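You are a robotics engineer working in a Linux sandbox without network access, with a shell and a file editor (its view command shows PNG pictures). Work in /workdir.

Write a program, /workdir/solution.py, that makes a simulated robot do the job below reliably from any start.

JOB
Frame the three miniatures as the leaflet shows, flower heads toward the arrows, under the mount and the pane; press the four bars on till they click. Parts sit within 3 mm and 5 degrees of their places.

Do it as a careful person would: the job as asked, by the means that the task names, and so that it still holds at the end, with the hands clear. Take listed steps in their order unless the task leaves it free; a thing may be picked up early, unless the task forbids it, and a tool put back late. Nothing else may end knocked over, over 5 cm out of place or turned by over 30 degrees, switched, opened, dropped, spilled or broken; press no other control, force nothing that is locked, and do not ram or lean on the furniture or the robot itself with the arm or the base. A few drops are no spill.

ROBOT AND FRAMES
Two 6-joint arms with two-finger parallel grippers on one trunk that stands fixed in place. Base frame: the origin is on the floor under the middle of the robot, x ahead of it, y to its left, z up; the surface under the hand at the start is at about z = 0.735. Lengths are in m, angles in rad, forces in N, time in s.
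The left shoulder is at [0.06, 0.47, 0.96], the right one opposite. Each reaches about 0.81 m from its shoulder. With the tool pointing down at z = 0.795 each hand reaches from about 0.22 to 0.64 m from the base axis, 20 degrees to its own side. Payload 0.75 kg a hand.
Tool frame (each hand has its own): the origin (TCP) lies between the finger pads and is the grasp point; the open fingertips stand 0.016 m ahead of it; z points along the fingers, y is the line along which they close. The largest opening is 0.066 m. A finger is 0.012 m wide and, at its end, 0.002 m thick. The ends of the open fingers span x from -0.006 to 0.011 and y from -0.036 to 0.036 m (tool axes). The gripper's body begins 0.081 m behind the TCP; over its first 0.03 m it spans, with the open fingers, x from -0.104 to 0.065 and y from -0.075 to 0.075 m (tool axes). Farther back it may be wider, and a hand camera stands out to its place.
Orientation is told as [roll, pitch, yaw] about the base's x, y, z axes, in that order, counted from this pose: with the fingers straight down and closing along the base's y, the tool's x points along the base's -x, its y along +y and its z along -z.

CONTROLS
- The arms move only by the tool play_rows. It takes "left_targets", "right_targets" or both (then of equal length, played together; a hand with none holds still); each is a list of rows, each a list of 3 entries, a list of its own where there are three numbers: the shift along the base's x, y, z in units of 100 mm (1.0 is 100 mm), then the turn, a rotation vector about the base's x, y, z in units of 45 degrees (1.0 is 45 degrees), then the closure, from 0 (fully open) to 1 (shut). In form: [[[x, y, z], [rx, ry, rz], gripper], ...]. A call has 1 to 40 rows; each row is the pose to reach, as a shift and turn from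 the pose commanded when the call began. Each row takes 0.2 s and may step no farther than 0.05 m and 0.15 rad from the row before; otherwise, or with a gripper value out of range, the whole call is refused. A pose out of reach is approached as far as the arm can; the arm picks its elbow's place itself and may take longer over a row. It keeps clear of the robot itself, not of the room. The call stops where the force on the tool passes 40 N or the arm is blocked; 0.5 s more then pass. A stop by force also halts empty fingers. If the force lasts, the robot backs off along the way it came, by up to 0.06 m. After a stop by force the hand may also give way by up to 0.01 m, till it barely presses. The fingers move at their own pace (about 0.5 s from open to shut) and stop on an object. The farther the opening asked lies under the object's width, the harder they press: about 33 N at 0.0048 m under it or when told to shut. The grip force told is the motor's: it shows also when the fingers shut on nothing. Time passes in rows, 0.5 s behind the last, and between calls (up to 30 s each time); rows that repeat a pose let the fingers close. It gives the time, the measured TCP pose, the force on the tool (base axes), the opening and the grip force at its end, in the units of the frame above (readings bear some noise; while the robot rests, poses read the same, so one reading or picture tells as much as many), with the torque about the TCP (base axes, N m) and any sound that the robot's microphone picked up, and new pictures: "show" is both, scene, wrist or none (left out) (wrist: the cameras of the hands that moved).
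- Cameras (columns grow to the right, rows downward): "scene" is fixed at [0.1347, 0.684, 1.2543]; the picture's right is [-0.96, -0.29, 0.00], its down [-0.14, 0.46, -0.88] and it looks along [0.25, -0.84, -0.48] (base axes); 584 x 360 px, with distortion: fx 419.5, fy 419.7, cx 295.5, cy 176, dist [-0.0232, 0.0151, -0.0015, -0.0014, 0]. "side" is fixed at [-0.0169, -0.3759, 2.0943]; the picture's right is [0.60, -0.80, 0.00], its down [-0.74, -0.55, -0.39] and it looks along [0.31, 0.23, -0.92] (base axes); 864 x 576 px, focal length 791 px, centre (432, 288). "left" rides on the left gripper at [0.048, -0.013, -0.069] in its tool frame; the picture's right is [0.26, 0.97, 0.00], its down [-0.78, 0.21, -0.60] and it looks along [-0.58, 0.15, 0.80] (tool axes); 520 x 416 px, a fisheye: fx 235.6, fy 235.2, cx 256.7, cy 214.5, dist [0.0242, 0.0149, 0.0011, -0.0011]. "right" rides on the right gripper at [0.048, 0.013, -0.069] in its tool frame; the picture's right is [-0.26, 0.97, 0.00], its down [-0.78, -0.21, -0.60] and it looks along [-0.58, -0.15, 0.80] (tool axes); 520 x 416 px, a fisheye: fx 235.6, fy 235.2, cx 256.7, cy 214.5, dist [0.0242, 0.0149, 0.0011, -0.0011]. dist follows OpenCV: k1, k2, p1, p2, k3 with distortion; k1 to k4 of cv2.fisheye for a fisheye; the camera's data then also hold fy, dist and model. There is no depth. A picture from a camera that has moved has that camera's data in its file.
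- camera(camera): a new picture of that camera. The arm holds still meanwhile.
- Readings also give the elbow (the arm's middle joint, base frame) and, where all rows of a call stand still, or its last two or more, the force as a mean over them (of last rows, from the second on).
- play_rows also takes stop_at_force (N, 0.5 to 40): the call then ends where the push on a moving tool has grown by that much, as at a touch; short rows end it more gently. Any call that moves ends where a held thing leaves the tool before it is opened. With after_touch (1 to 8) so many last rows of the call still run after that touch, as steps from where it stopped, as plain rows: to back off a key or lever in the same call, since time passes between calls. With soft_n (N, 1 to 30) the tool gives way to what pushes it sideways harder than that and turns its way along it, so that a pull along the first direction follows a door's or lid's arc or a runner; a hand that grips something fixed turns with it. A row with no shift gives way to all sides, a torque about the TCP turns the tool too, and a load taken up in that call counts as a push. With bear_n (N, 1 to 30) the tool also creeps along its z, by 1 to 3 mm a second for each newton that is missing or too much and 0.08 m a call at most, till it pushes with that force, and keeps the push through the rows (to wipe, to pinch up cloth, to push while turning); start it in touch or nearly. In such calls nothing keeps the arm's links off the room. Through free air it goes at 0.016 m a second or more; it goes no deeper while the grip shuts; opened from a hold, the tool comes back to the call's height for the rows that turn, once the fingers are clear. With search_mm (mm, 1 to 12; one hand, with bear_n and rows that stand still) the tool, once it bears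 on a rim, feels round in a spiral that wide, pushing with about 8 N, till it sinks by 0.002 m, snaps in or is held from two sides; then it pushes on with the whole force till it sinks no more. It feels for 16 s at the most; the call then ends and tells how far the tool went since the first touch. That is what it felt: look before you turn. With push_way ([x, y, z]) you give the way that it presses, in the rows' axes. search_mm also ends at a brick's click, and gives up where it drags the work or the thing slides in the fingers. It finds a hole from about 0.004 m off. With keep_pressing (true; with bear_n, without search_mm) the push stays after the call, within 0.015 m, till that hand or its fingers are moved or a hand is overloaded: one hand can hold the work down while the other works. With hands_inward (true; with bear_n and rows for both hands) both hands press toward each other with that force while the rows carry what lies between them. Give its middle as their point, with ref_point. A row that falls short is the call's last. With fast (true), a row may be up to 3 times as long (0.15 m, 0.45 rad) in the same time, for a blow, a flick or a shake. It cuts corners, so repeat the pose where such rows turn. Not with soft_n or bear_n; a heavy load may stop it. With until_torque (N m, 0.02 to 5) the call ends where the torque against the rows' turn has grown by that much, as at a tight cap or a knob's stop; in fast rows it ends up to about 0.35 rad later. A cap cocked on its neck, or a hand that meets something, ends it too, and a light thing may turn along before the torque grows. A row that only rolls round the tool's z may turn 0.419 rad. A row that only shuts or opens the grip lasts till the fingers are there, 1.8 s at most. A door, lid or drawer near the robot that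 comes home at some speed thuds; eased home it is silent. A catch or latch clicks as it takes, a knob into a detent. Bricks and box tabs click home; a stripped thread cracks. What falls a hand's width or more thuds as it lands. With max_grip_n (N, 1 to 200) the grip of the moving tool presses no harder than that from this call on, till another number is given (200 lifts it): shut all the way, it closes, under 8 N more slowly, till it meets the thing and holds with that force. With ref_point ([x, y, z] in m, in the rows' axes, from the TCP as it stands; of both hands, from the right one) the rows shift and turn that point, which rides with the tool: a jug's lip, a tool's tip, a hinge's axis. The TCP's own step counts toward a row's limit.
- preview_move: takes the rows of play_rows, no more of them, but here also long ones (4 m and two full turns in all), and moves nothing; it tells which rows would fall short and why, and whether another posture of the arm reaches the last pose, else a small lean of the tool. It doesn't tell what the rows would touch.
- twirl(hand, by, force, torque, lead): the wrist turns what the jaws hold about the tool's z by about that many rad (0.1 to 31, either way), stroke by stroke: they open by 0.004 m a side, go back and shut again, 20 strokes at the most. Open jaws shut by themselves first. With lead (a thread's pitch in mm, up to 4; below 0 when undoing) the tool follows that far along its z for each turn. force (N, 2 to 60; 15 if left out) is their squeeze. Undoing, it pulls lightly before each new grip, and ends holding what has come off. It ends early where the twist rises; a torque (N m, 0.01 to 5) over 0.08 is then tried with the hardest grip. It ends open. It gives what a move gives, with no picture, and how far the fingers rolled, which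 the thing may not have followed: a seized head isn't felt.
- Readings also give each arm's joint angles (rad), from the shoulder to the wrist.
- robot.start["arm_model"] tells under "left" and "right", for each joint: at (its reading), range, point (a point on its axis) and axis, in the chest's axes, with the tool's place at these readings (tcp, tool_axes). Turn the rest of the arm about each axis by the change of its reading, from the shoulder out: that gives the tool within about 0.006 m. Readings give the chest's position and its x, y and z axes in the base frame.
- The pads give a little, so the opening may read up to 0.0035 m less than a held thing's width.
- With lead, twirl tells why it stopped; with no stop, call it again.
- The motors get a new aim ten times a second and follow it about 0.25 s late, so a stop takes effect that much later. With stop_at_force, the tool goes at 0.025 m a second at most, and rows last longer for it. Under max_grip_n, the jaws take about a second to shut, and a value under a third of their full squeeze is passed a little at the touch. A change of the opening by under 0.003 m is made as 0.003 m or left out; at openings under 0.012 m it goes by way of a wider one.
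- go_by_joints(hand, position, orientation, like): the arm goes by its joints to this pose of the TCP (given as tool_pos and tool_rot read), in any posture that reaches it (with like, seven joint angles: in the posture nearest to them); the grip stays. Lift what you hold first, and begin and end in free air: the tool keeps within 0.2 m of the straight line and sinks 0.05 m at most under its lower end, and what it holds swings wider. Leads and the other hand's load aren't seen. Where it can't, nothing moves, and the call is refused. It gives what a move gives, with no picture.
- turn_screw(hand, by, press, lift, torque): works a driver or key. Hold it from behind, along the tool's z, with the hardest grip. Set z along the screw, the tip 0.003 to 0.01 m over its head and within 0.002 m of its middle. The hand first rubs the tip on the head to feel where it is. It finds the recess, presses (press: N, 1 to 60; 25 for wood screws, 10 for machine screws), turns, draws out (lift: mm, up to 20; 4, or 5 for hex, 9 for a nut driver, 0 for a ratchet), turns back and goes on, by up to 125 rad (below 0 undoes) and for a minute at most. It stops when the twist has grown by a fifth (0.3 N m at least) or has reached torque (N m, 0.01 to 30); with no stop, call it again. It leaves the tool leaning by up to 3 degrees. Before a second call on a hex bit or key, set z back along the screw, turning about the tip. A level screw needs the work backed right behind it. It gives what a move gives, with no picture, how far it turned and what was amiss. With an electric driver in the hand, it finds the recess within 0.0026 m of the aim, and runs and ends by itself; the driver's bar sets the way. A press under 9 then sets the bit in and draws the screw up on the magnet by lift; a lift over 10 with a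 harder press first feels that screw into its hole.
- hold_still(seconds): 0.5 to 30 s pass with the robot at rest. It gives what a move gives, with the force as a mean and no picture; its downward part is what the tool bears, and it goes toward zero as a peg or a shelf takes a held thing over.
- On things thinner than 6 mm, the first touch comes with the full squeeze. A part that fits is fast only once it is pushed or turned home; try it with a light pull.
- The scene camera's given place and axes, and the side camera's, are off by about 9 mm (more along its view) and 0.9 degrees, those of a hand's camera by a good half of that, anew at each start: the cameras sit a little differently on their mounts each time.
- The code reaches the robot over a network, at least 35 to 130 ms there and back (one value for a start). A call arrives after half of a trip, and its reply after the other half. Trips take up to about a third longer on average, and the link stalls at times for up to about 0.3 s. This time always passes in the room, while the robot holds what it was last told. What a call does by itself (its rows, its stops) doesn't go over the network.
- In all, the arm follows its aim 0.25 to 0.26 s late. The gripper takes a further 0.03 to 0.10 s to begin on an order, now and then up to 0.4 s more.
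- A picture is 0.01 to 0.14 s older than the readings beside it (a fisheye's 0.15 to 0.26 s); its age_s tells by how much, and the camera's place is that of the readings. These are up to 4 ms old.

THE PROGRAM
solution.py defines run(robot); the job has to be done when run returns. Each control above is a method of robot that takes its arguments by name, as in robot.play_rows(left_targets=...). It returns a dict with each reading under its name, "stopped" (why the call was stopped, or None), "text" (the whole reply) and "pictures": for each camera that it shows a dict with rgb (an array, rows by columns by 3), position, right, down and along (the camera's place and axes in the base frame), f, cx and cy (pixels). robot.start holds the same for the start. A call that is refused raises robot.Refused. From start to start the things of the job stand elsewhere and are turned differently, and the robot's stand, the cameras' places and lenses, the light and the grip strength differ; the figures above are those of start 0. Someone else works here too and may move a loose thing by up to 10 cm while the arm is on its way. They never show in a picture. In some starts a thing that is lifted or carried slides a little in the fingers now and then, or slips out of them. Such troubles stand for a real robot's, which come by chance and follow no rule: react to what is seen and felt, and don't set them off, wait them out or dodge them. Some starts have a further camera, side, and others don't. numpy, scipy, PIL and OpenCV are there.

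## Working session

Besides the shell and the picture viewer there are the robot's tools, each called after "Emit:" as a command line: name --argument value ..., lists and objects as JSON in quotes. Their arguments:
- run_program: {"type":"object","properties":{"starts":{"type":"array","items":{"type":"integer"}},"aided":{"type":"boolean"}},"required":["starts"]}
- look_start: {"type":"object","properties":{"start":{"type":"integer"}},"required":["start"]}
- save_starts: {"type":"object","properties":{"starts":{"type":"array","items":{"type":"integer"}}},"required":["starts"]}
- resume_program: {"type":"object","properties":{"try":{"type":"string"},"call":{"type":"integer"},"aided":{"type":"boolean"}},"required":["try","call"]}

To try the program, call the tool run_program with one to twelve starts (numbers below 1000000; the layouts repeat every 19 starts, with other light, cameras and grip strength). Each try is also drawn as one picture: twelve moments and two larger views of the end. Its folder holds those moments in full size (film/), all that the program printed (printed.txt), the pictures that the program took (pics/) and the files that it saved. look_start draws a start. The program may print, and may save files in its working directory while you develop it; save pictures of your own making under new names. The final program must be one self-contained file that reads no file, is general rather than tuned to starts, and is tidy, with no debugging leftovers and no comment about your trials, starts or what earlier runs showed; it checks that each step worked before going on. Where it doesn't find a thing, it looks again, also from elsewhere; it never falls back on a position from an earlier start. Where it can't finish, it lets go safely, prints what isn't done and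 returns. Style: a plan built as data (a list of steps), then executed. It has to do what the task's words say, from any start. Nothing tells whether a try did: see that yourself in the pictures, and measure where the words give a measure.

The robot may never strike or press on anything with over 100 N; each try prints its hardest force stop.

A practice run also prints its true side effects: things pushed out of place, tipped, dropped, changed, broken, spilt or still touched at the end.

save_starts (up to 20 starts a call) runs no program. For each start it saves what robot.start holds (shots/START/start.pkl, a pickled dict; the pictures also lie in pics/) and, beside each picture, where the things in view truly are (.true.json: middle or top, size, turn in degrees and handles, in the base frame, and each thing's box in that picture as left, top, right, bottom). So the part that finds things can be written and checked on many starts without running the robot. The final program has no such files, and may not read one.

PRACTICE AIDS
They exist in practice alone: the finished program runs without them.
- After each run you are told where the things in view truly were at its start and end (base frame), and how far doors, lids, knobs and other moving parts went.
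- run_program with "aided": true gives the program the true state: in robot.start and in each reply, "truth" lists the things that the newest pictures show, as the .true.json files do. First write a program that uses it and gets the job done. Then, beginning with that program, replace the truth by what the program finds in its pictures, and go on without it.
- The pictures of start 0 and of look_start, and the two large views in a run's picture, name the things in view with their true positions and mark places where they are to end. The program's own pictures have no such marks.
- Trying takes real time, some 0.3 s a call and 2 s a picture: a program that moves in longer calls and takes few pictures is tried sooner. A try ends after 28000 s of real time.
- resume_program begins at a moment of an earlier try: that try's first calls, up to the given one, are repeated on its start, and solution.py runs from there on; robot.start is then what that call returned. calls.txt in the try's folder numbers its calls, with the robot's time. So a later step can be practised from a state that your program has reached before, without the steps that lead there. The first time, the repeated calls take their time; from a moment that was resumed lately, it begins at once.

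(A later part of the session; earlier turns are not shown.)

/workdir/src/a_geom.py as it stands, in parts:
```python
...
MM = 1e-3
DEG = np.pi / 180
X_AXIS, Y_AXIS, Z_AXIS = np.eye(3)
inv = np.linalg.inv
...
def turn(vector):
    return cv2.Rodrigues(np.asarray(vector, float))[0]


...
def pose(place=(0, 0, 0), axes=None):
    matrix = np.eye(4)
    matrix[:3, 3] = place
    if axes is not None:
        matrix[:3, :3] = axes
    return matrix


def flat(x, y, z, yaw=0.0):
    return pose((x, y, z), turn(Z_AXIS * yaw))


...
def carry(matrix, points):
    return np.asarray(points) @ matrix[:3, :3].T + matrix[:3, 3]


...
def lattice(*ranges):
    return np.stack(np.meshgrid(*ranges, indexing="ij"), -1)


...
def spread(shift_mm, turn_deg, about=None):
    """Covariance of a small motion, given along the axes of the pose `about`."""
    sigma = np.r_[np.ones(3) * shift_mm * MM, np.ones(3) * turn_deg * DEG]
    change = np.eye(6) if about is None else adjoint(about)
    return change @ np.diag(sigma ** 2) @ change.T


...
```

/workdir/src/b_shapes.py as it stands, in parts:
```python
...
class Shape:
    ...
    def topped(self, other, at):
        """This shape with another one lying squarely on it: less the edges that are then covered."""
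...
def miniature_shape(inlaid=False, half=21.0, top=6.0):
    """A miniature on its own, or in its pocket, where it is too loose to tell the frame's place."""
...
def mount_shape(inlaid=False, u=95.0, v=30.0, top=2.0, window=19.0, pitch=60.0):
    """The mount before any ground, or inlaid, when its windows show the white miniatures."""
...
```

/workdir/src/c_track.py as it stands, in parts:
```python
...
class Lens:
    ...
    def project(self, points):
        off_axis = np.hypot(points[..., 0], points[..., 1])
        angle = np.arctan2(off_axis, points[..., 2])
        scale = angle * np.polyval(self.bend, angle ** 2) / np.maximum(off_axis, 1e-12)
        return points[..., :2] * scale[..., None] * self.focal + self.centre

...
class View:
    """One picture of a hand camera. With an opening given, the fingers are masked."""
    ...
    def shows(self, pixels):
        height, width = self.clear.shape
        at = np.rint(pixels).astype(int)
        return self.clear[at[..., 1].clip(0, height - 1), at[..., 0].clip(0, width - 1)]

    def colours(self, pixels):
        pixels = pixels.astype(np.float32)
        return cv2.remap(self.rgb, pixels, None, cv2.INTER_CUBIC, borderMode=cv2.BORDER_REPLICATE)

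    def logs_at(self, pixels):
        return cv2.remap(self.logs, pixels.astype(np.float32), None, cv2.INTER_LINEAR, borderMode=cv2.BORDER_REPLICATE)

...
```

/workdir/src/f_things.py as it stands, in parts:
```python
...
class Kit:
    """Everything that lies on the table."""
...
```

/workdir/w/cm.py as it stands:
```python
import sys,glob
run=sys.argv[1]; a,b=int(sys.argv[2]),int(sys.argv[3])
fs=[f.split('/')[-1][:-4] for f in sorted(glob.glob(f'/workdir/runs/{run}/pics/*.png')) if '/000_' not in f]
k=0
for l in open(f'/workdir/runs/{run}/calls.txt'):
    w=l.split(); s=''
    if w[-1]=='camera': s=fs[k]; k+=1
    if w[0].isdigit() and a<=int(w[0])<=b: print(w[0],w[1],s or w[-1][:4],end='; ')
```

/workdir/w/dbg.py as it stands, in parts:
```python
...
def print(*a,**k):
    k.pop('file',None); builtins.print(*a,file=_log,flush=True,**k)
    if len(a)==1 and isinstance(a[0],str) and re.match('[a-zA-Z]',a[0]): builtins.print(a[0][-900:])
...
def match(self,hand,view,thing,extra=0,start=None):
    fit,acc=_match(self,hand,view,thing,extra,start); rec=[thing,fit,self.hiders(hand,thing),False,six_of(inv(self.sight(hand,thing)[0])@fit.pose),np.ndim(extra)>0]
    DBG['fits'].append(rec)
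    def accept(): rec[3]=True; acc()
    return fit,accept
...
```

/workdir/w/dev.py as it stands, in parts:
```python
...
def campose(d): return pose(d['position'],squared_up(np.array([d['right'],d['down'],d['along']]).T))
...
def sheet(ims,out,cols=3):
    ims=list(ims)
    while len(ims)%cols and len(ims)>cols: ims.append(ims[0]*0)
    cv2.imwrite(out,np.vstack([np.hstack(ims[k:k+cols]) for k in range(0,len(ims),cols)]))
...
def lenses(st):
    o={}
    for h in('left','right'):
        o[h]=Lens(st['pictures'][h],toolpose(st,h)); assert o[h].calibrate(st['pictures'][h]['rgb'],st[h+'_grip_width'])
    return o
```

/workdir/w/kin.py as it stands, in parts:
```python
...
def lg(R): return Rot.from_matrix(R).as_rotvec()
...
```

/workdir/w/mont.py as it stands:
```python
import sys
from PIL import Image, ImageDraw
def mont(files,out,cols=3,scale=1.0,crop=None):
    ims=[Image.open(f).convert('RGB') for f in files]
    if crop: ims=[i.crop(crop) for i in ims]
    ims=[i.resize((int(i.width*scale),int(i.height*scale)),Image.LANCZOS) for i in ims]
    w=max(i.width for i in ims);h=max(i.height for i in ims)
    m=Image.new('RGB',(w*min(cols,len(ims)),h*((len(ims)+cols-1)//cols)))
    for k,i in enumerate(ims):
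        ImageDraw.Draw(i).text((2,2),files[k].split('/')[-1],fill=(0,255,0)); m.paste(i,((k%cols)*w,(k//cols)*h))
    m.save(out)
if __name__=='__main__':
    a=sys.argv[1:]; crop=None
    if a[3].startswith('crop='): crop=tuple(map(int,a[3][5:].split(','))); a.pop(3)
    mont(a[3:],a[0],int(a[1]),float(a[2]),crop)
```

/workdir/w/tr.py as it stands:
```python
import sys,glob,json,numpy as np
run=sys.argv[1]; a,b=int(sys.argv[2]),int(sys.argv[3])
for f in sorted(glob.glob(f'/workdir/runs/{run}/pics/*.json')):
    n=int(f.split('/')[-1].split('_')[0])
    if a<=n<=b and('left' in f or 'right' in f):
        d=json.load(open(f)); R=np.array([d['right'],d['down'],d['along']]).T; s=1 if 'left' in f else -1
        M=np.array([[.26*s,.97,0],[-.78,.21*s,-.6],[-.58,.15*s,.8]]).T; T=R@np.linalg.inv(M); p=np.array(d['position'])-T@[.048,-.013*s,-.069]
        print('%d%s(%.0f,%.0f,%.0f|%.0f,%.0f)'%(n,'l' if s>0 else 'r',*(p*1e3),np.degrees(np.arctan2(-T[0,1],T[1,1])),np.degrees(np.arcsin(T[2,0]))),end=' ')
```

View /workdir/w/m1.png

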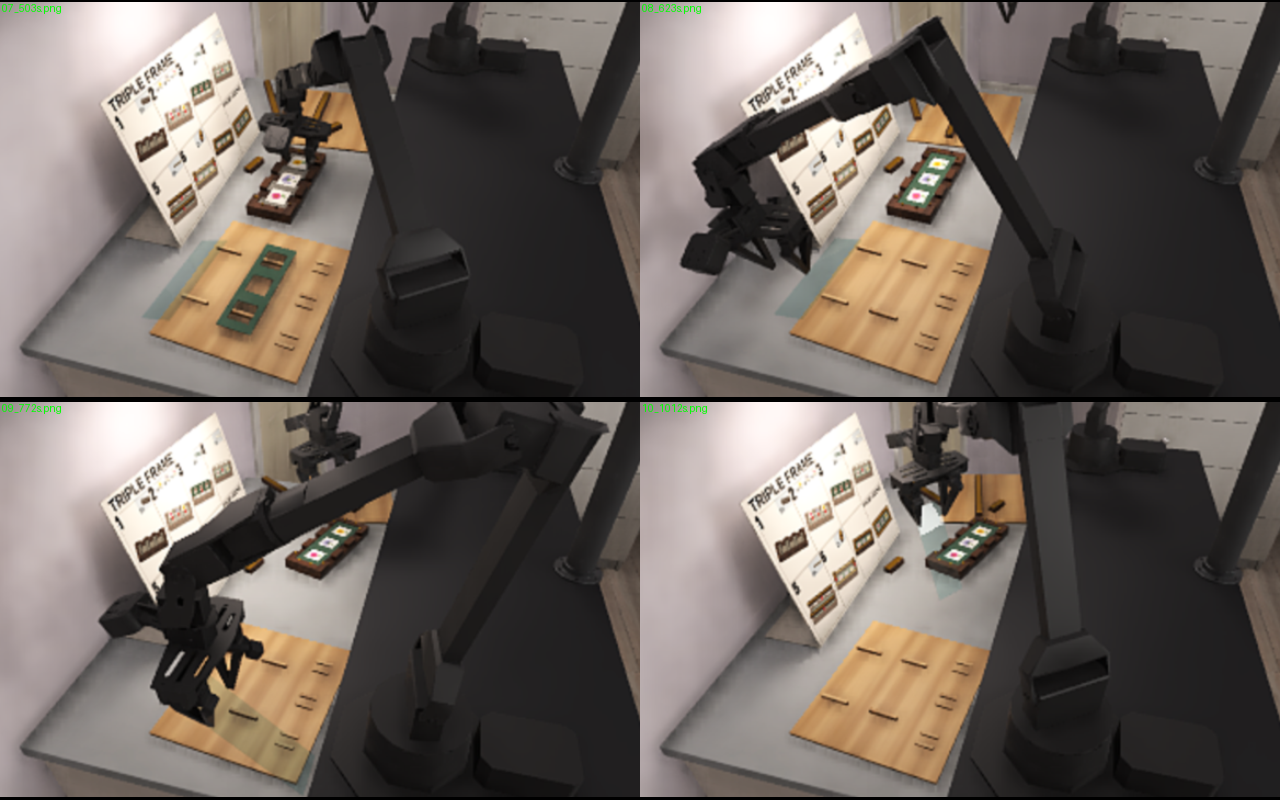

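View /workdir/w/m2.png

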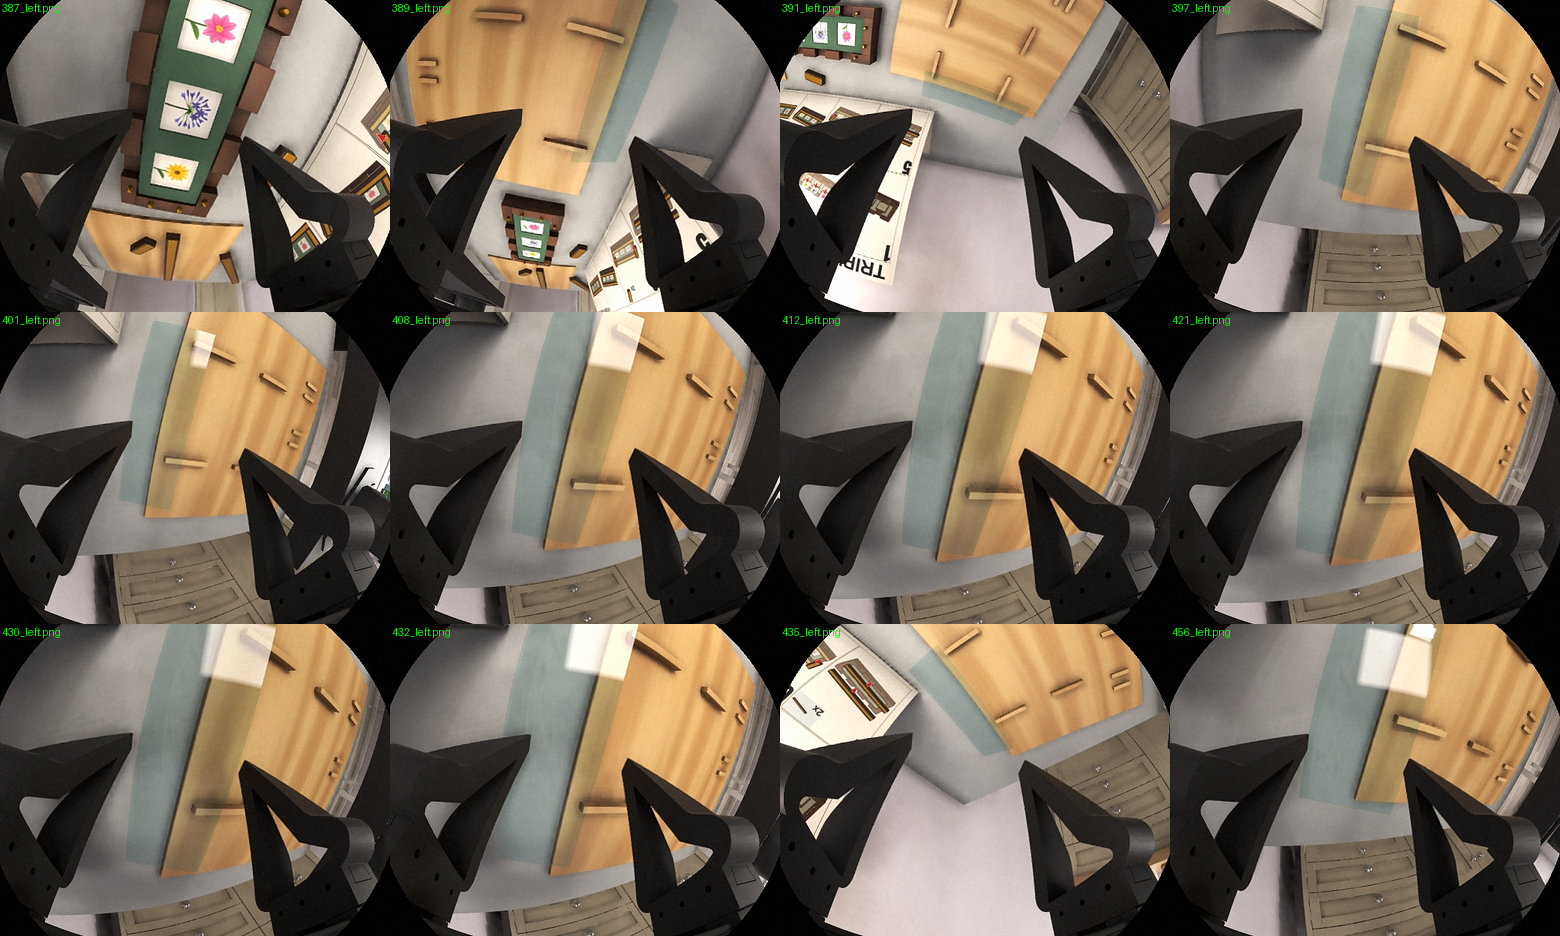

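```bash
cd /workdir; export OMP_NUM_THREADS=1 OPENBLAS_NUM_THREADS=1; python3 w/tr.py 039_start257 60 260
```

```text
61l(238,279,762|-1,14) 63l(238,279,762|-1,14) 65l(238,279,790|-1,14) 68l(234,272,800|-47,13) 70l(230,273,774|-47,14) 73l(232,273,764|-47,14) 75l(233,272,761|-47,13) 78l(232,273,794|-47,14) 81l(230,278,840|-137,-6) 83l(229,278,840|-137,-6) 85l(229,278,840|-137,-6) 87l(231,280,790|-137,-6) 91l(236,280,840|43,16) 93l(236,280,840|43,16) 95l(234,285,788|43,15) 97l(236,285,774|44,15) 99l(237,286,763|44,14) 100l(237,286,763|44,14) 102l(237,285,763|44,14) 104l(237,285,793|44,15) 107l(365,133,811|90,17) 109l(365,133,811|90,17) 111l(369,130,788|90,17) 121l(370,129,778|90,17) 130l(370,130,778|90,17) 132l(370,130,778|90,17) 142l(369,129,777|90,17) 144l(370,130,773|90,17) 146l(369,130,768|90,17) 148l(369,130,768|90,17) 152l(369,130,804|90,17) 154l(369,130,804|90,17) 156l(369,129,805|90,17) 159l(258,435,839|-2,8) 161l(257,436,839|-2,8) 163l(255,437,789|-2,9) 165l(255,437,773|-2,8) 167l(257,439,764|-1,8) 169l(256,439,764|-1,8) 170l(256,439,764|-1,8) 172l(256,439,764|-1,8) 174l(255,439,794|-1,8) 179l(394,394,973|2,-15) 181l(406,292,830|89,32) 183l(407,292,830|89,32) 187l(410,264,810|-177,10) 189l(410,264,809|-177,10) 214l(390,394,968|2,-15) 217l(390,395,967|2,-15) 219l(501,378,829|-174,1) 221l(502,378,829|-174,1) 223l(503,381,777|-174,2) 225l(503,381,763|-174,1) 227l(505,381,754|-174,2) 228l(505,381,754|-174,2) 230l(504,381,754|-174,2) 232l(504,381,783|-174,2) 236l(362,63,812|89,3) 238l(362,64,812|89,3) 240l(360,64,787|89,4) 242l(360,65,776|89,3) 244l(360,65,773|89,3) 246l(360,65,770|89,3) 248l(360,65,767|89,3) 251l(361,63,801|89,4) 254l(247,355,839|-2,14) 256l(247,355,839|-2,14) 258l(246,359,789|-1,14) 
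```

```bash
cd /workdir; export OMP_NUM_THREADS=1 OPENBLAS_NUM_THREADS=1; python3 w/tr.py 039_start256 330 560; echo; grep -h -A0 "== pick pane\|== pick mount" runs/03[4-8]*/log.txt | awk '{print $3,$4,$6,$7,$8,$9,$10,$11,$12,$13}' | sed 's/\[ /[/' | awk '{print $1,$3}' | sed 's/\[//' | awk '{printf "%s %d\n",$1,($2>30||$2<-30)}' | sort | uniq -c
```

```text
330l(337,347,765|-88,-1) 333l(337,347,794|-89,-1) 335l(338,52,812|-96,-1) 337l(340,49,790|-96,-1) 340l(341,49,779|-96,-1) 342l(341,48,777|-96,-1) 344l(341,48,775|-96,-1) 346l(341,49,773|-96,-1) 348l(341,47,772|-96,-2) 351l(342,48,807|-96,-1) 354l(427,347,842|-88,-0) 356l(428,348,788|-88,-1) 358l(427,348,788|-88,-1) 361l(428,347,773|-88,-0) 370l(428,347,764|-88,-0) 372l(428,347,764|-88,-0) 374l(428,347,764|-88,-0) 376l(428,347,764|-88,-0) 378l(427,347,792|-88,-0) 384l(343,46,867|-96,-2) 386l(298,21,827|-88,-2) 388l(297,23,799|-88,-2) 394l(383,72,819|-88,-1) 396l(385,71,795|-88,-1) 402l(342,47,819|-88,-1) 404l(342,46,795|-88,-1) 428l(345,44,814|-88,-2) 431l(341,47,821|-88,-1) 433l(341,47,794|-88,-1) 453l(341,46,816|-88,-2) 455l(341,48,820|-88,-1) 457l(341,47,794|-88,-1) 481l(340,45,816|-88,-2) 483l(340,50,818|-88,-1) 485l(342,47,794|-88,-1) 488l(341,48,794|-88,-1) 494l(342,47,815|-88,-1) 496l(340,48,852|-96,-1) 498l(339,47,803|-96,-1) 500l(339,48,803|-96,-1) 503l(340,48,786|-96,-1) 506l(330,45,929|36,-2) 508l(330,45,930|36,-2) 510l(331,58,929|-33,-4) 512l(331,58,929|-33,-4) 515l(325,53,972|2,-3) 517l(325,53,973|2,-3) 520r(303,-24,969|-3,-2) 522r(434,-73,957|-2,-21) 524r(434,-74,957|-2,-21) 526r(443,-274,957|-2,-22) 529r(464,-469,954|-3,-26) 531r(309,-422,971|-3,-3) 533r(308,-422,970|-3,-3) 535r(306,-214,969|-3,-2) 538l(303,96,973|2,1) 540l(303,96,973|2,1) 542l(413,197,966|1,-17) 545l(417,378,965|2,-18) 547l(416,378,964|2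,-18) 549l(304,347,973|2,-1) 552r(305,-21,926|32,-2) 554r(305,-21,926|32,-2) 556r(464,-110,918|32,-22) 558r(473,-317,916|32,-23) 560r(474,-317,917|32,-23) 
     55  1
     13 mount 0
     16 mount 1
     10 pane 0
     17 pane 1
```

```bash
cd /workdir; export OMP_NUM_THREADS=1 OPENBLAS_NUM_THREADS=1; P=runs/039_start257/pics; python3 w/mont.py w/m1.png 3 0.75 $P/{179,181,187,189,214,219}_*.png;  P=runs/039_start256/pics; python3 w/mont.py w/m2.png 4 0.75 $P/{361,374,378,384,386,394,402,428,453,494,503,506}_*.png; python3 w/cm.py 039_start256 350 375
```

```text
350 488.7 play; 351 490.1 play; 352 490.2 384_left; 353 492.4 play; 354 492.5 386_left; 355 494.0 play; 356 494.1 388_left; 357 495.2 play; 358 496.2 play; 359 497.2 play; 360 498.2 play; 361 501.0 play; 362 501.1 394_left; 363 502.6 play; 364 502.7 396_left; 365 503.9 play; 366 504.9 play; 367 505.9 play; 368 506.9 play; 369 509.5 play; 370 509.6 402_left; 371 511.1 play; 372 511.2 404_left; 373 512.4 play; 374 513.4 play; 375 514.4 play; 
```

View /workdir/w/m1.png

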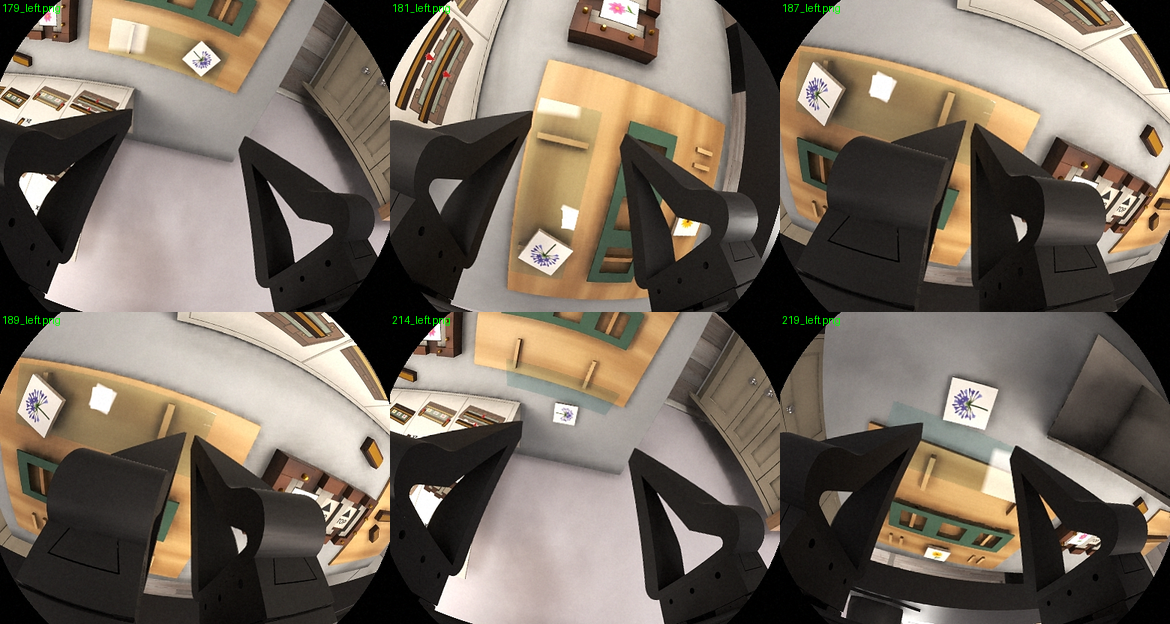

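View /workdir/w/m2.png

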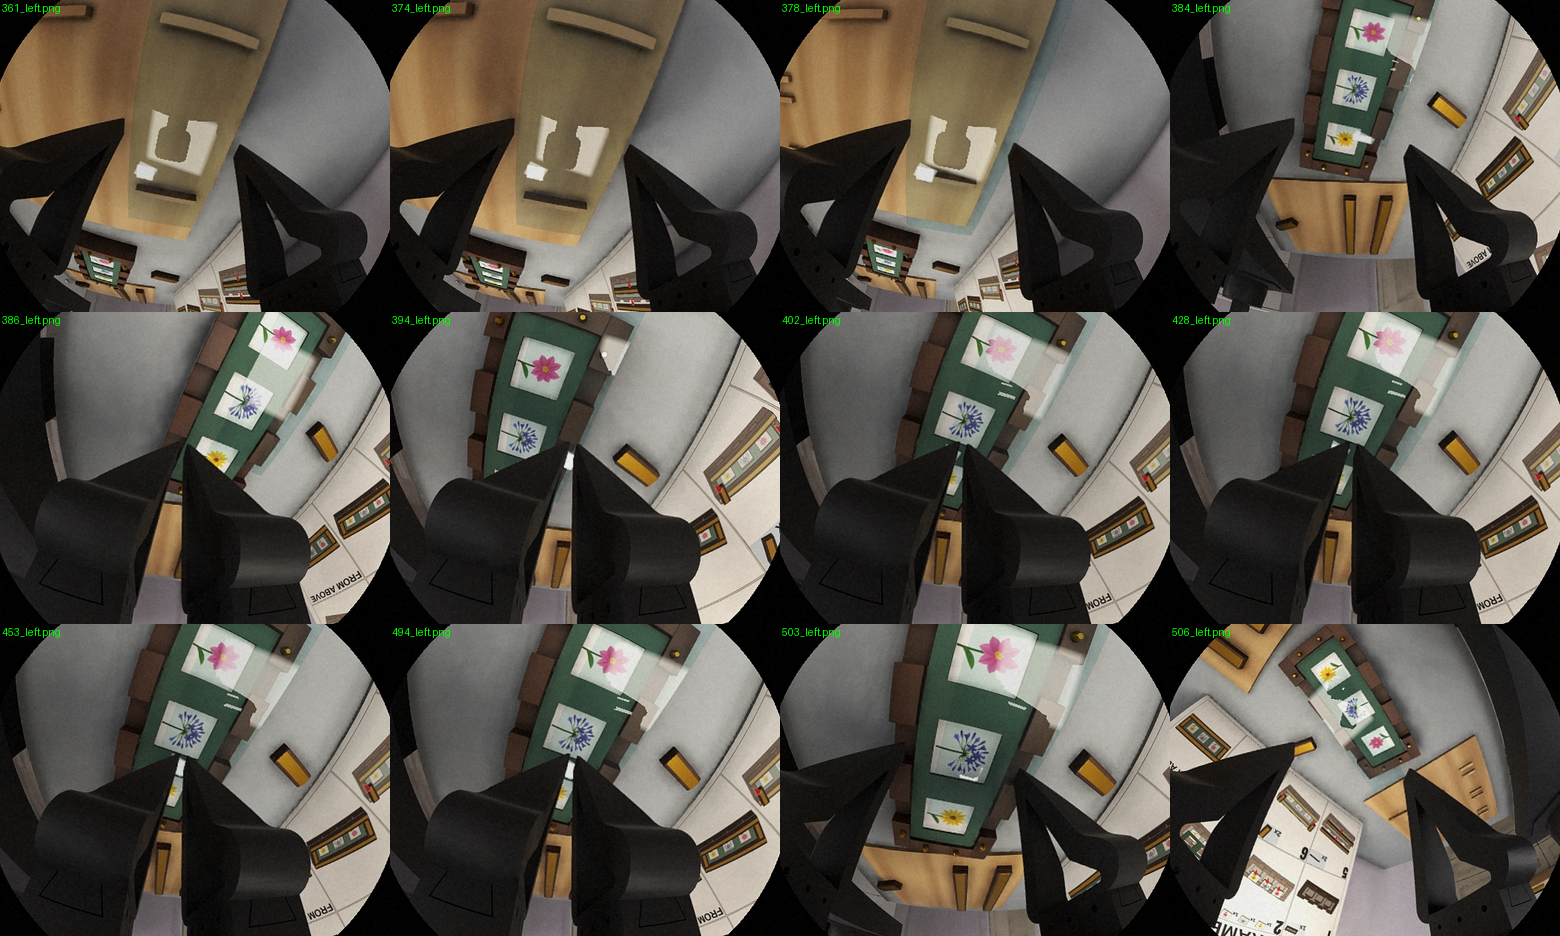

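```bash
cd /workdir; export OMP_NUM_THREADS=1 OPENBLAS_NUM_THREADS=1; cat w/dev.py; P=runs/039_start256/pics; python3 w/mont.py w/m2.png 2 1.6 crop=60,0,460,280 $P/{496,510,515,520}_*.png; python3 - <<'E'
import glob,re,collections
c=collections.Counter()
for f in glob.glob('/workdir/runs/03[4-8]*/log.txt'):
    for l in open(f):
        m=re.match(r'== pick (pane|mount|\w+ long bar) \w+ grip \[\s*(\S+)',l)
        if m: c[m[1].split()[-1],abs(float(m[2]))>30]+=1
print(c)
E
```

```text
import sys,pickle,glob,time,json; sys.path.insert(0,'/workdir/w')
for f in sorted(glob.glob('/workdir/src/[a-y]_*.py')): exec(compile(open(f).read(),f,'exec'))
np.set_printoptions(suppress=True,precision=2,linewidth=200)
from kin import rmat,Kin,J6
def campose(d): return pose(d['position'],squared_up(np.array([d['right'],d['down'],d['along']]).T))
def draw(v,items,s=2,gamma=.7):
    im=cv2.resize((255*(v.rgb[...,::-1].clip(0,255)/255)**gamma).astype(np.uint8),None,fx=s,fy=s,interpolation=cv2.INTER_CUBIC)
    m=cv2.resize(v.clear.astype(np.uint8),None,fx=s,fy=s,interpolation=cv2.INTER_NEAREST)
    cv2.drawContours(im,cv2.findContours(m,cv2.RETR_LIST,cv2.CHAIN_APPROX_NONE)[0],-1,(255,120,0),1)
    for it in items:
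        sh,at=it[:2]; hid=it[2] if len(it)>2 else ()
        idx,px,n,c,w=v.edges(sh,at,hid)
        if not len(idx): continue
        o,st=v.steps(px,n,c,2,1.0); ok=((np.abs(o)<.7)&(st>0)).any(1)
        for p,k in zip(px,ok): cv2.circle(im,tuple(np.rint(((p+.5)*s-.5)*16).astype(int)),16 if s>1.5 else 8,(0,255,0) if k else (0,0,255),-1,cv2.LINE_AA,4)
    return im
def sheet(ims,out,cols=3):
    ims=list(ims)
    while len(ims)%cols and len(ims)>cols: ims.append(ims[0]*0)
    cv2.imwrite(out,np.vstack([np.hstack(ims[k:k+cols]) for k in range(0,len(ims),cols)]))
def toolpose(r,h): return pose(r[h+'_tool_pos'],rmat(r[h+'_tool_rot']))
def lenses(st):
    o={}
    for h in('left','right'):
        o[h]=Lens(st['pictures'][h],toolpose(st,h)); assert o[h].calibrate(st['pictures'][h]['rgb'],st[h+'_grip_width'])
    return o
Counter({('bar', True): 32, ('bar', False): 19, ('pane', True): 17, ('mount', True): 16, ('mount', False): 13, ('pane', False): 10})
```

View /workdir/w/m2.png

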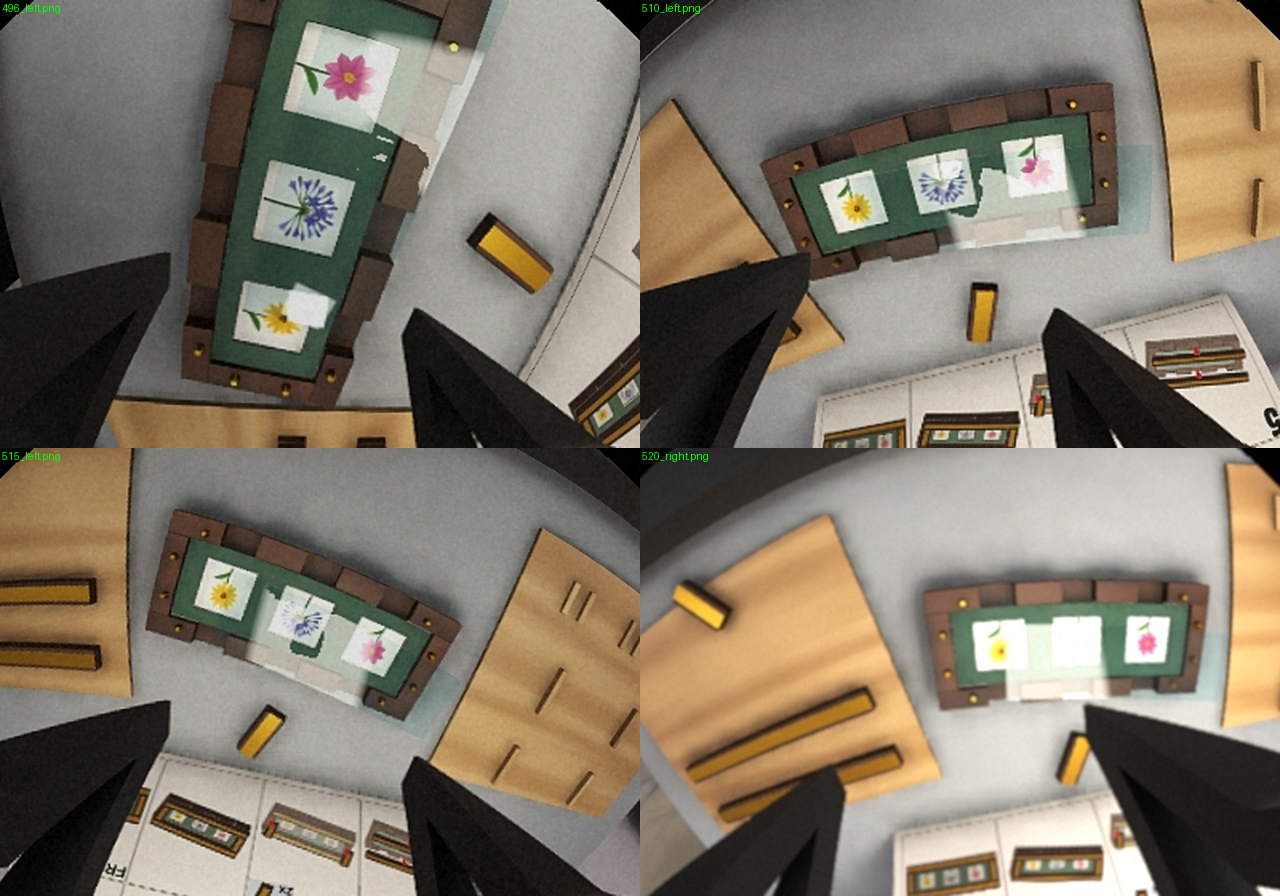

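Emit:
save_starts --starts '[256,257]'

```text
shots/256: start.pkl, pics/000_scene.true.json, pics/000_right.true.json, pics/000_left.true.json, pics/000_side.true.json
shots/257: start.pkl, pics/000_scene.true.json, pics/000_right.true.json, pics/000_left.true.json, pics/000_side.true.json
```

```bash
cd /workdir; export OMP_NUM_THREADS=1 OPENBLAS_NUM_THREADS=1; cat > w/g1.py <<'E'
exec(open('/workdir/w/dev.py').read())
from PIL import Image
st=pickle.load(open('/workdir/shots/256/start.pkl','rb')); L=lenses(st)
K=Kit(); sh=K.frame.shape
for u in(-60,0,60): sh=sh.topped(miniature_shape(True),flat(u*MM,0,13.8*MM))
sh=sh.topped(mount_shape(True),flat(0,0,19.8*MM))
F=flat(.344,.055,.735,-98*DEG)
def load(n):
    f=glob.glob(f'/workdir/runs/039_start256/pics/{n}_*.png')[0]; d=json.load(open(f[:-3]+'json')); h='left' if 'left' in f else 'right'
    v=View(L[h],np.array(Image.open(f).convert('RGB')),.066)
    fit=v.fit(sh,inv(campose(d))@F,spread([12,12,8],[2,2,5])); fit=v.fit(sh,fit.pose,spread(3,2))
    return v,fit
if __name__=='__main__':
    ims=[]
    for n in(384,496,498,506,510,515,520,538):
        v,fit=load(n); print(n,fit.found,'%.2f'%fit.share,inv(fit.pose)[:3,3]*1e3)
        g=lattice(np.arange(70,-70,-.4)*MM,np.arange(-150,130,.4)*MM,[.028])[:,:,0][...,[1,0,2]]
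        px=v.project(carry(fit.pose,g)); lg=v.logs_at(px); c=lg[...,1]*.5+lg[...,2]*.5-lg[...,0]
        im=cv2.cvtColor(((c+.15)*700).clip(0,255).astype(np.uint8),cv2.COLOR_GRAY2BGR)
        rgb=(255*(v.colours(px).clip(0,255)/255)**.6)[...,::-1].astype(np.uint8)
        ims.append(rgb*v.shows(px)[...,None])
    sheet(ims,'/workdir/w/m1.png',2)
E
python3 w/g1.py
```

```text
384 320 0.98 [-48.63  -6.72 197.7 ]
496 339 0.96 [-49.79  -8.25 183.81]
498 349 0.94 [-49.16  -8.14 135.23]
506 254 0.83 [ 50.82 -43.57 258.87]
510 272 0.95 [-25.29 -65.7  257.43]
515 190 0.93 [ 14.57 -69.51 301.39]
520 199 0.80 [ 85.72 -81.45 299.72]
538 209 0.94 [-26.44 -94.44 305.74]
```

View /workdir/w/m1.png

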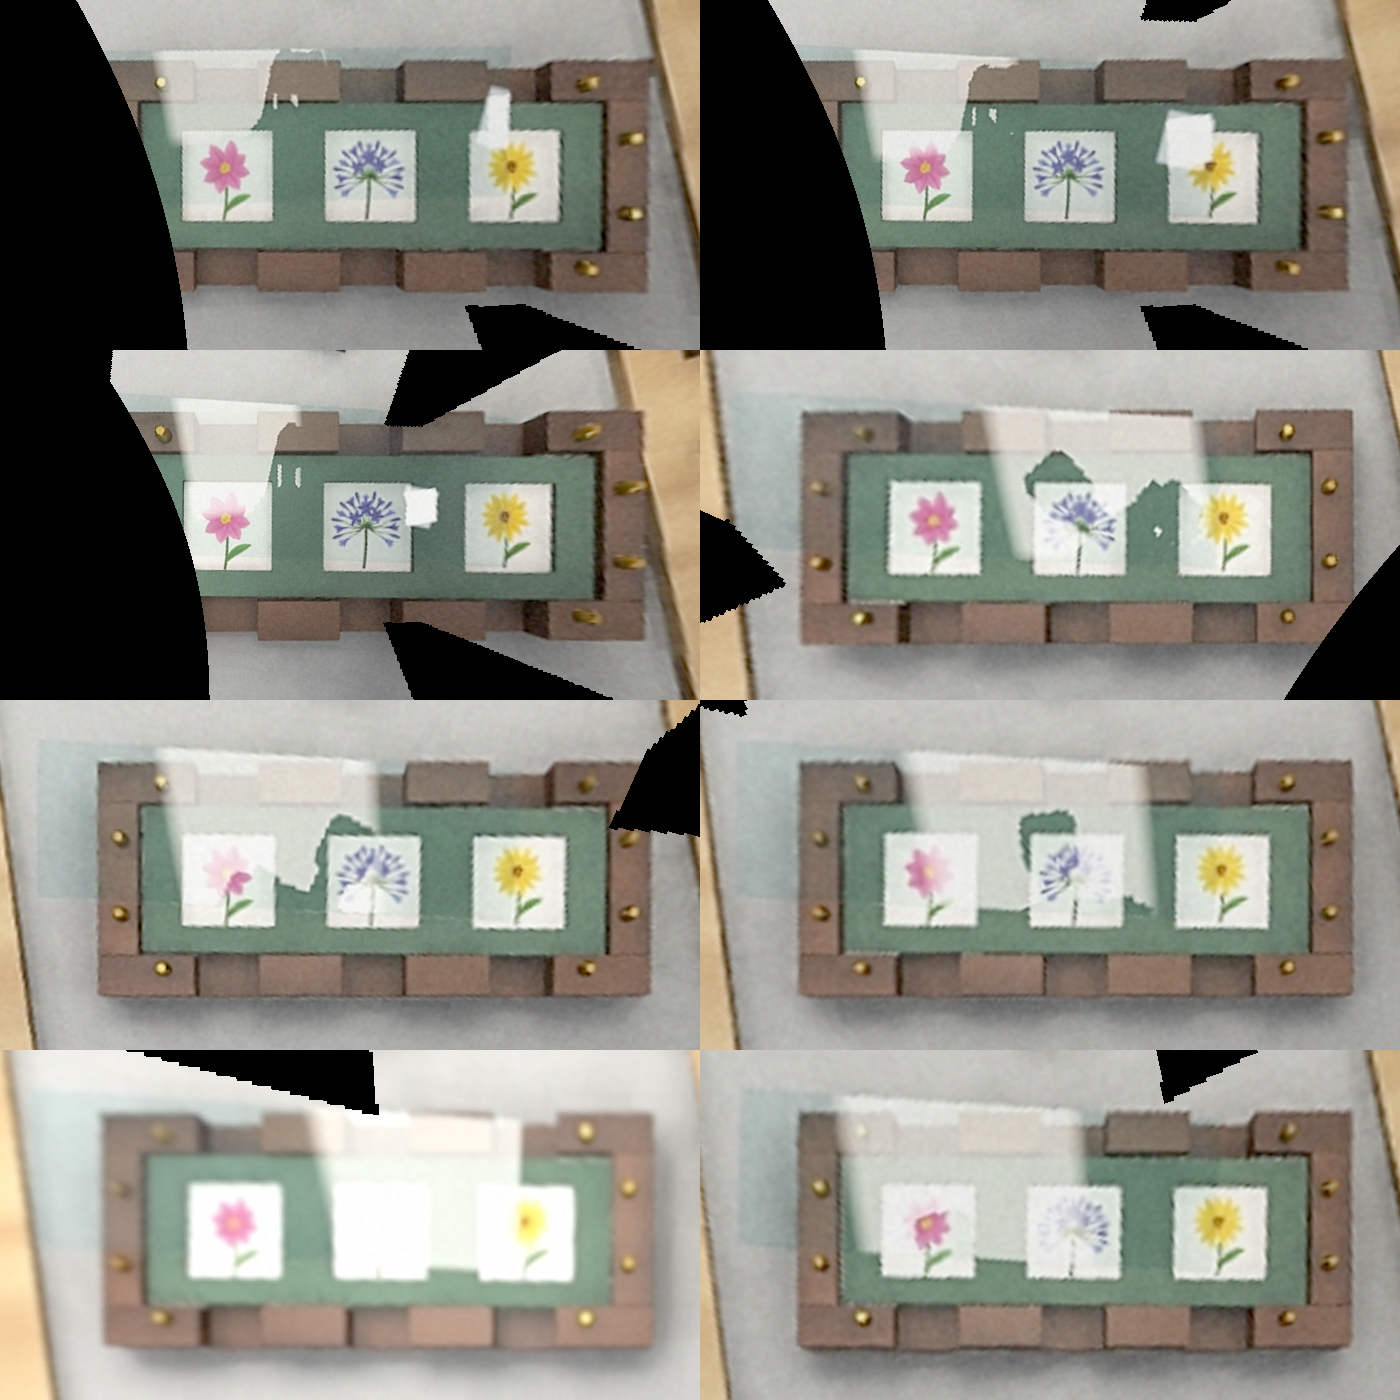

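```bash
cd /workdir; export OMP_NUM_THREADS=1 OPENBLAS_NUM_THREADS=1; cat > w/g2.py <<'E'
exec(open('/workdir/w/g1.py').read().split("if __name__")[0])
V={n:load(n) for n in(384,496,498,506,510,515,520,538)}
# edge profiles along the true edges, by background
P=flat(-37.6*MM,16*MM,27*MM,-2*DEG)
for n in(496,510,538):
    v,fit=V[n]; print(n)
    for name,u0,u1,vv in(('table',-92,-80,-30),('rim',-72,-62,-30),('mount',2,14,-30),('mini',22,30,-30),('rim2',60,78,30),('table2',-92,-70,30)):
        g=lattice(np.arange(u0,u1,.5)*MM,(vv+np.sign(vv)*np.arange(-5,5.1,1))*MM,[0.])[:,:,0]
        lg=v.logs_at(v.project(carry(fit.pose@P,g))).mean(0); print('  ',name,'rise',((lg[:3].mean(0)-lg[-3:].mean(0))*100).round(0),'R',((lg[:,0]-lg[-3:,0].mean())*100).round(0),'level',np.exp(lg[-1]).round(0))
E
python3 w/g2.py
```

```text
496
   table rise [-4. -5. -4.] R [-4. -4. -4. -3. -2. -1. -0.  1.  1.  0. -1.] level [64. 89. 72.]
   rim rise [0. 1. 2.] R [-0.  1.  1.  1. -1. -2. -2. -1. -1. -0.  2.] level [66. 91. 72.]
   mount rise [-13.  -8.  -5.] R [-14. -13. -11. -11.  -7.  -2.  -1.   1.   0.  -0.  -0.] level [66. 87. 71.]
   mini rise [56. 51. 58.] R [ 57.  56.  56.  56.  57.  61.  62.  61.  48.  -5. -43.] level [66. 82. 68.]
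   rim2 rise [-56. -67. -74.] R [-56. -56. -56. -55. -54. -53. -53. -47. -20.   6.  13.] level [146. 145. 140.]
   table2 rise [-40. -39. -40.] R [-49. -41. -31. -18. -13. -10.  -8.  -6.  -3.   0.   3.] level [183. 183. 177.]
510
   table rise [-13.  -3.  -4.] R [-14. -13. -11.  -6.  -2.  -0.   0.   0.   0.  -0.  -0.] level [161. 159. 155.]
   rim rise [-13.  -2.  26.] R [-14. -13. -11.  -7.  -4.  -3.  -0.   7.  10.   2. -12.] level [95. 68. 44.]
   mount rise [-13.  -8.  -5.] R [-12. -14. -15. -11.  -4.   1.  -1.  -2.  -1.   0.   1.] level [ 77. 102.  82.]
   mini rise [ 9. 10. 15.] R [  7.   9.  10.   8.   6.   5.   7.   8.   8.   5. -13.] level [188. 192. 179.]
   rim2 rise [-53. -64. -72.] R [-52. -53. -54. -56. -57. -57. -50. -32. -10.   3.   8.] level [169. 166. 159.]
   table2 rise [-20. -19. -20.] R [-23. -21. -16.  -8.  -5.  -4.  -4.  -3.  -2.  -1.   3.] level [178. 186. 181.]
538
   table rise [-14.  -6.  -6.] R [-16. -14. -11.  -6.  -3.  -1.  -0.   0.   0.  -0.  -0.] level [148. 147. 142.]
   rim rise [-7.  4. 25.] R [-9. -8. -5. -2.  1.  5.  9. 10.  7. -0. -6.] level [96. 70. 49.]
   mount rise [87. 63. 77.] R [89. 88. 85. 73. 49. 19.  1. -2. -1.  0.  1.] level [ 78. 104.  83.]
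   mini rise [ 8.  6. 10.] R [  7.   8.   8.   8.   8.   8.   8.   9.   9.   4. -12.] level [187. 195. 184.]
   rim2 rise [-57. -68. -80.] R [-56. -57. -59. -60. -61. -59. -49. -31. -11.   3.   9.] level [166. 163. 157.]
   table2 rise [-17. -16. -17.] R [-19. -17. -13.  -9.  -6.  -5.  -4.  -3.  -2.  -0.   3.] level [160. 168. 163.]
```

```bash
cd /workdir; export OMP_NUM_THREADS=1 OPENBLAS_NUM_THREADS=1; cat > w/g3.py <<'E'
exec(open('/workdir/w/g1.py').read().split("if __name__")[0])
def lik(rise,sig=.1,T=np.array([-.15,-.08,-.06],np.float32)):
    off=rise-T; m=off.mean(-1,keepdims=True); c=off-m
    return np.exp(-(m[...,0]/.075)**2-(c*c).sum(-1)/.045**2)
def scan2(views,z=.027,step=1.5*MM,yaws=np.arange(-90,90,1.25)*DEG,R=.235):
    n=int(R/step); ax=np.arange(-n,n+1)*step; out=[]
    g=lattice(ax,ax,[z])[:,:,0]; orth=[]
    for v,at in views:
        px=v.project(carry(at,g)); orth.append(np.where(v.shows(px)[...,None],v.logs_at(px),np.nan).astype(np.float32))
    a,b=round(95*MM/step),round(30*MM/step)
    for yaw in yaws:
        M=cv2.getRotationMatrix2D((n,n),-yaw/DEG,1); S=0
        for o in orth:
            r=cv2.warpAffine(o,M,o.shape[:2],borderValue=(np.nan,)*3)
            for axis,(h,l) in enumerate(((a,b),(b,a))):
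                sm=(np.roll(r,1,1-axis)+r+np.roll(r,-1,1-axis))/3
                rise=np.roll(sm,-2,axis)-np.roll(sm,2,axis)
                for s in(1,-1):
                    Lk=np.nan_to_num(lik(s*rise)); k=(2*l+1,1) if axis==0 else (1,2*l+1)
                    S=S+np.roll(cv2.blur(Lk,k),s*h,axis)*l/(2*(a+b))
        S=S/len(orth); c=np.unravel_index(S.argmax(),S.shape); p=turn(Z_AXIS*yaw)@[ax[c[0]],ax[c[1]],0]
        out.append((S.max(),p[0]*1e3,p[1]*1e3,yaw/DEG))
    out=np.array(sorted(out,reverse=True)); far=(np.hypot(out[:,1]-out[0,1],out[:,2]-out[0,2])>10)|(abs(out[:,3]-out[0,3])>8)
    return out[0],out[far][0]
if __name__=='__main__':
  V={n:load(n) for n in(384,496,498,506,510,515,520,538,351)}
  for ns in [[n] for n in V]+[[506,510,515],[384,510,538,498]]:
    t=time.time(); print(ns,*scan2([(V[n][0],V[n][1].pose) for n in ns]),'%.1fs'%(time.time()-t))
E
python3 w/g3.py
```

```text
[384] [  0.25 -39.    21.     0.  ] [ 0.16 29.55 23.67  5.  ] 3.4s
[496] [ 0.15  3.   -4.5   0.  ] [  0.13 -51.73  18.77  -2.5 ] 3.3s
[498] [  0.11 -41.24  18.32  -2.5 ] [   0.09  258.77 -101.47   11.25] 3.4s
[506] [  0.24 -35.18  19.55  -2.5 ] [  0.24 -46.82  19.6   -3.75] 3.1s
[510] [  0.31 -39.74  18.25  -2.5 ] [  0.2  -40.23  29.61   5.  ] 2.9s
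[515] [  0.25 -40.5   22.5    0.  ] [  0.17 -37.19 110.09   7.5 ] 3.1s
[520] [  0.19 -60.29  20.49  -3.75] [  0.19  81.79 125.75   7.5 ] 3.1s
[538] [  0.26 -39.68  19.75  -2.5 ] [  0.2  -71.39 105.58   7.5 ] 3.3s
[351] [ 0.14  3.   -4.5   0.  ] [  0.11   3.    60.   -90.  ] 3.2s
[506, 510, 515] [  0.25 -39.68  19.75  -2.5 ] [  0.15 -39.54  30.38   6.25] 9.5s
[384, 510, 538, 498] [  0.19 -39.68  19.75  -2.5 ] [  0.11 -41.03  30.21   6.25] 12.4s
```

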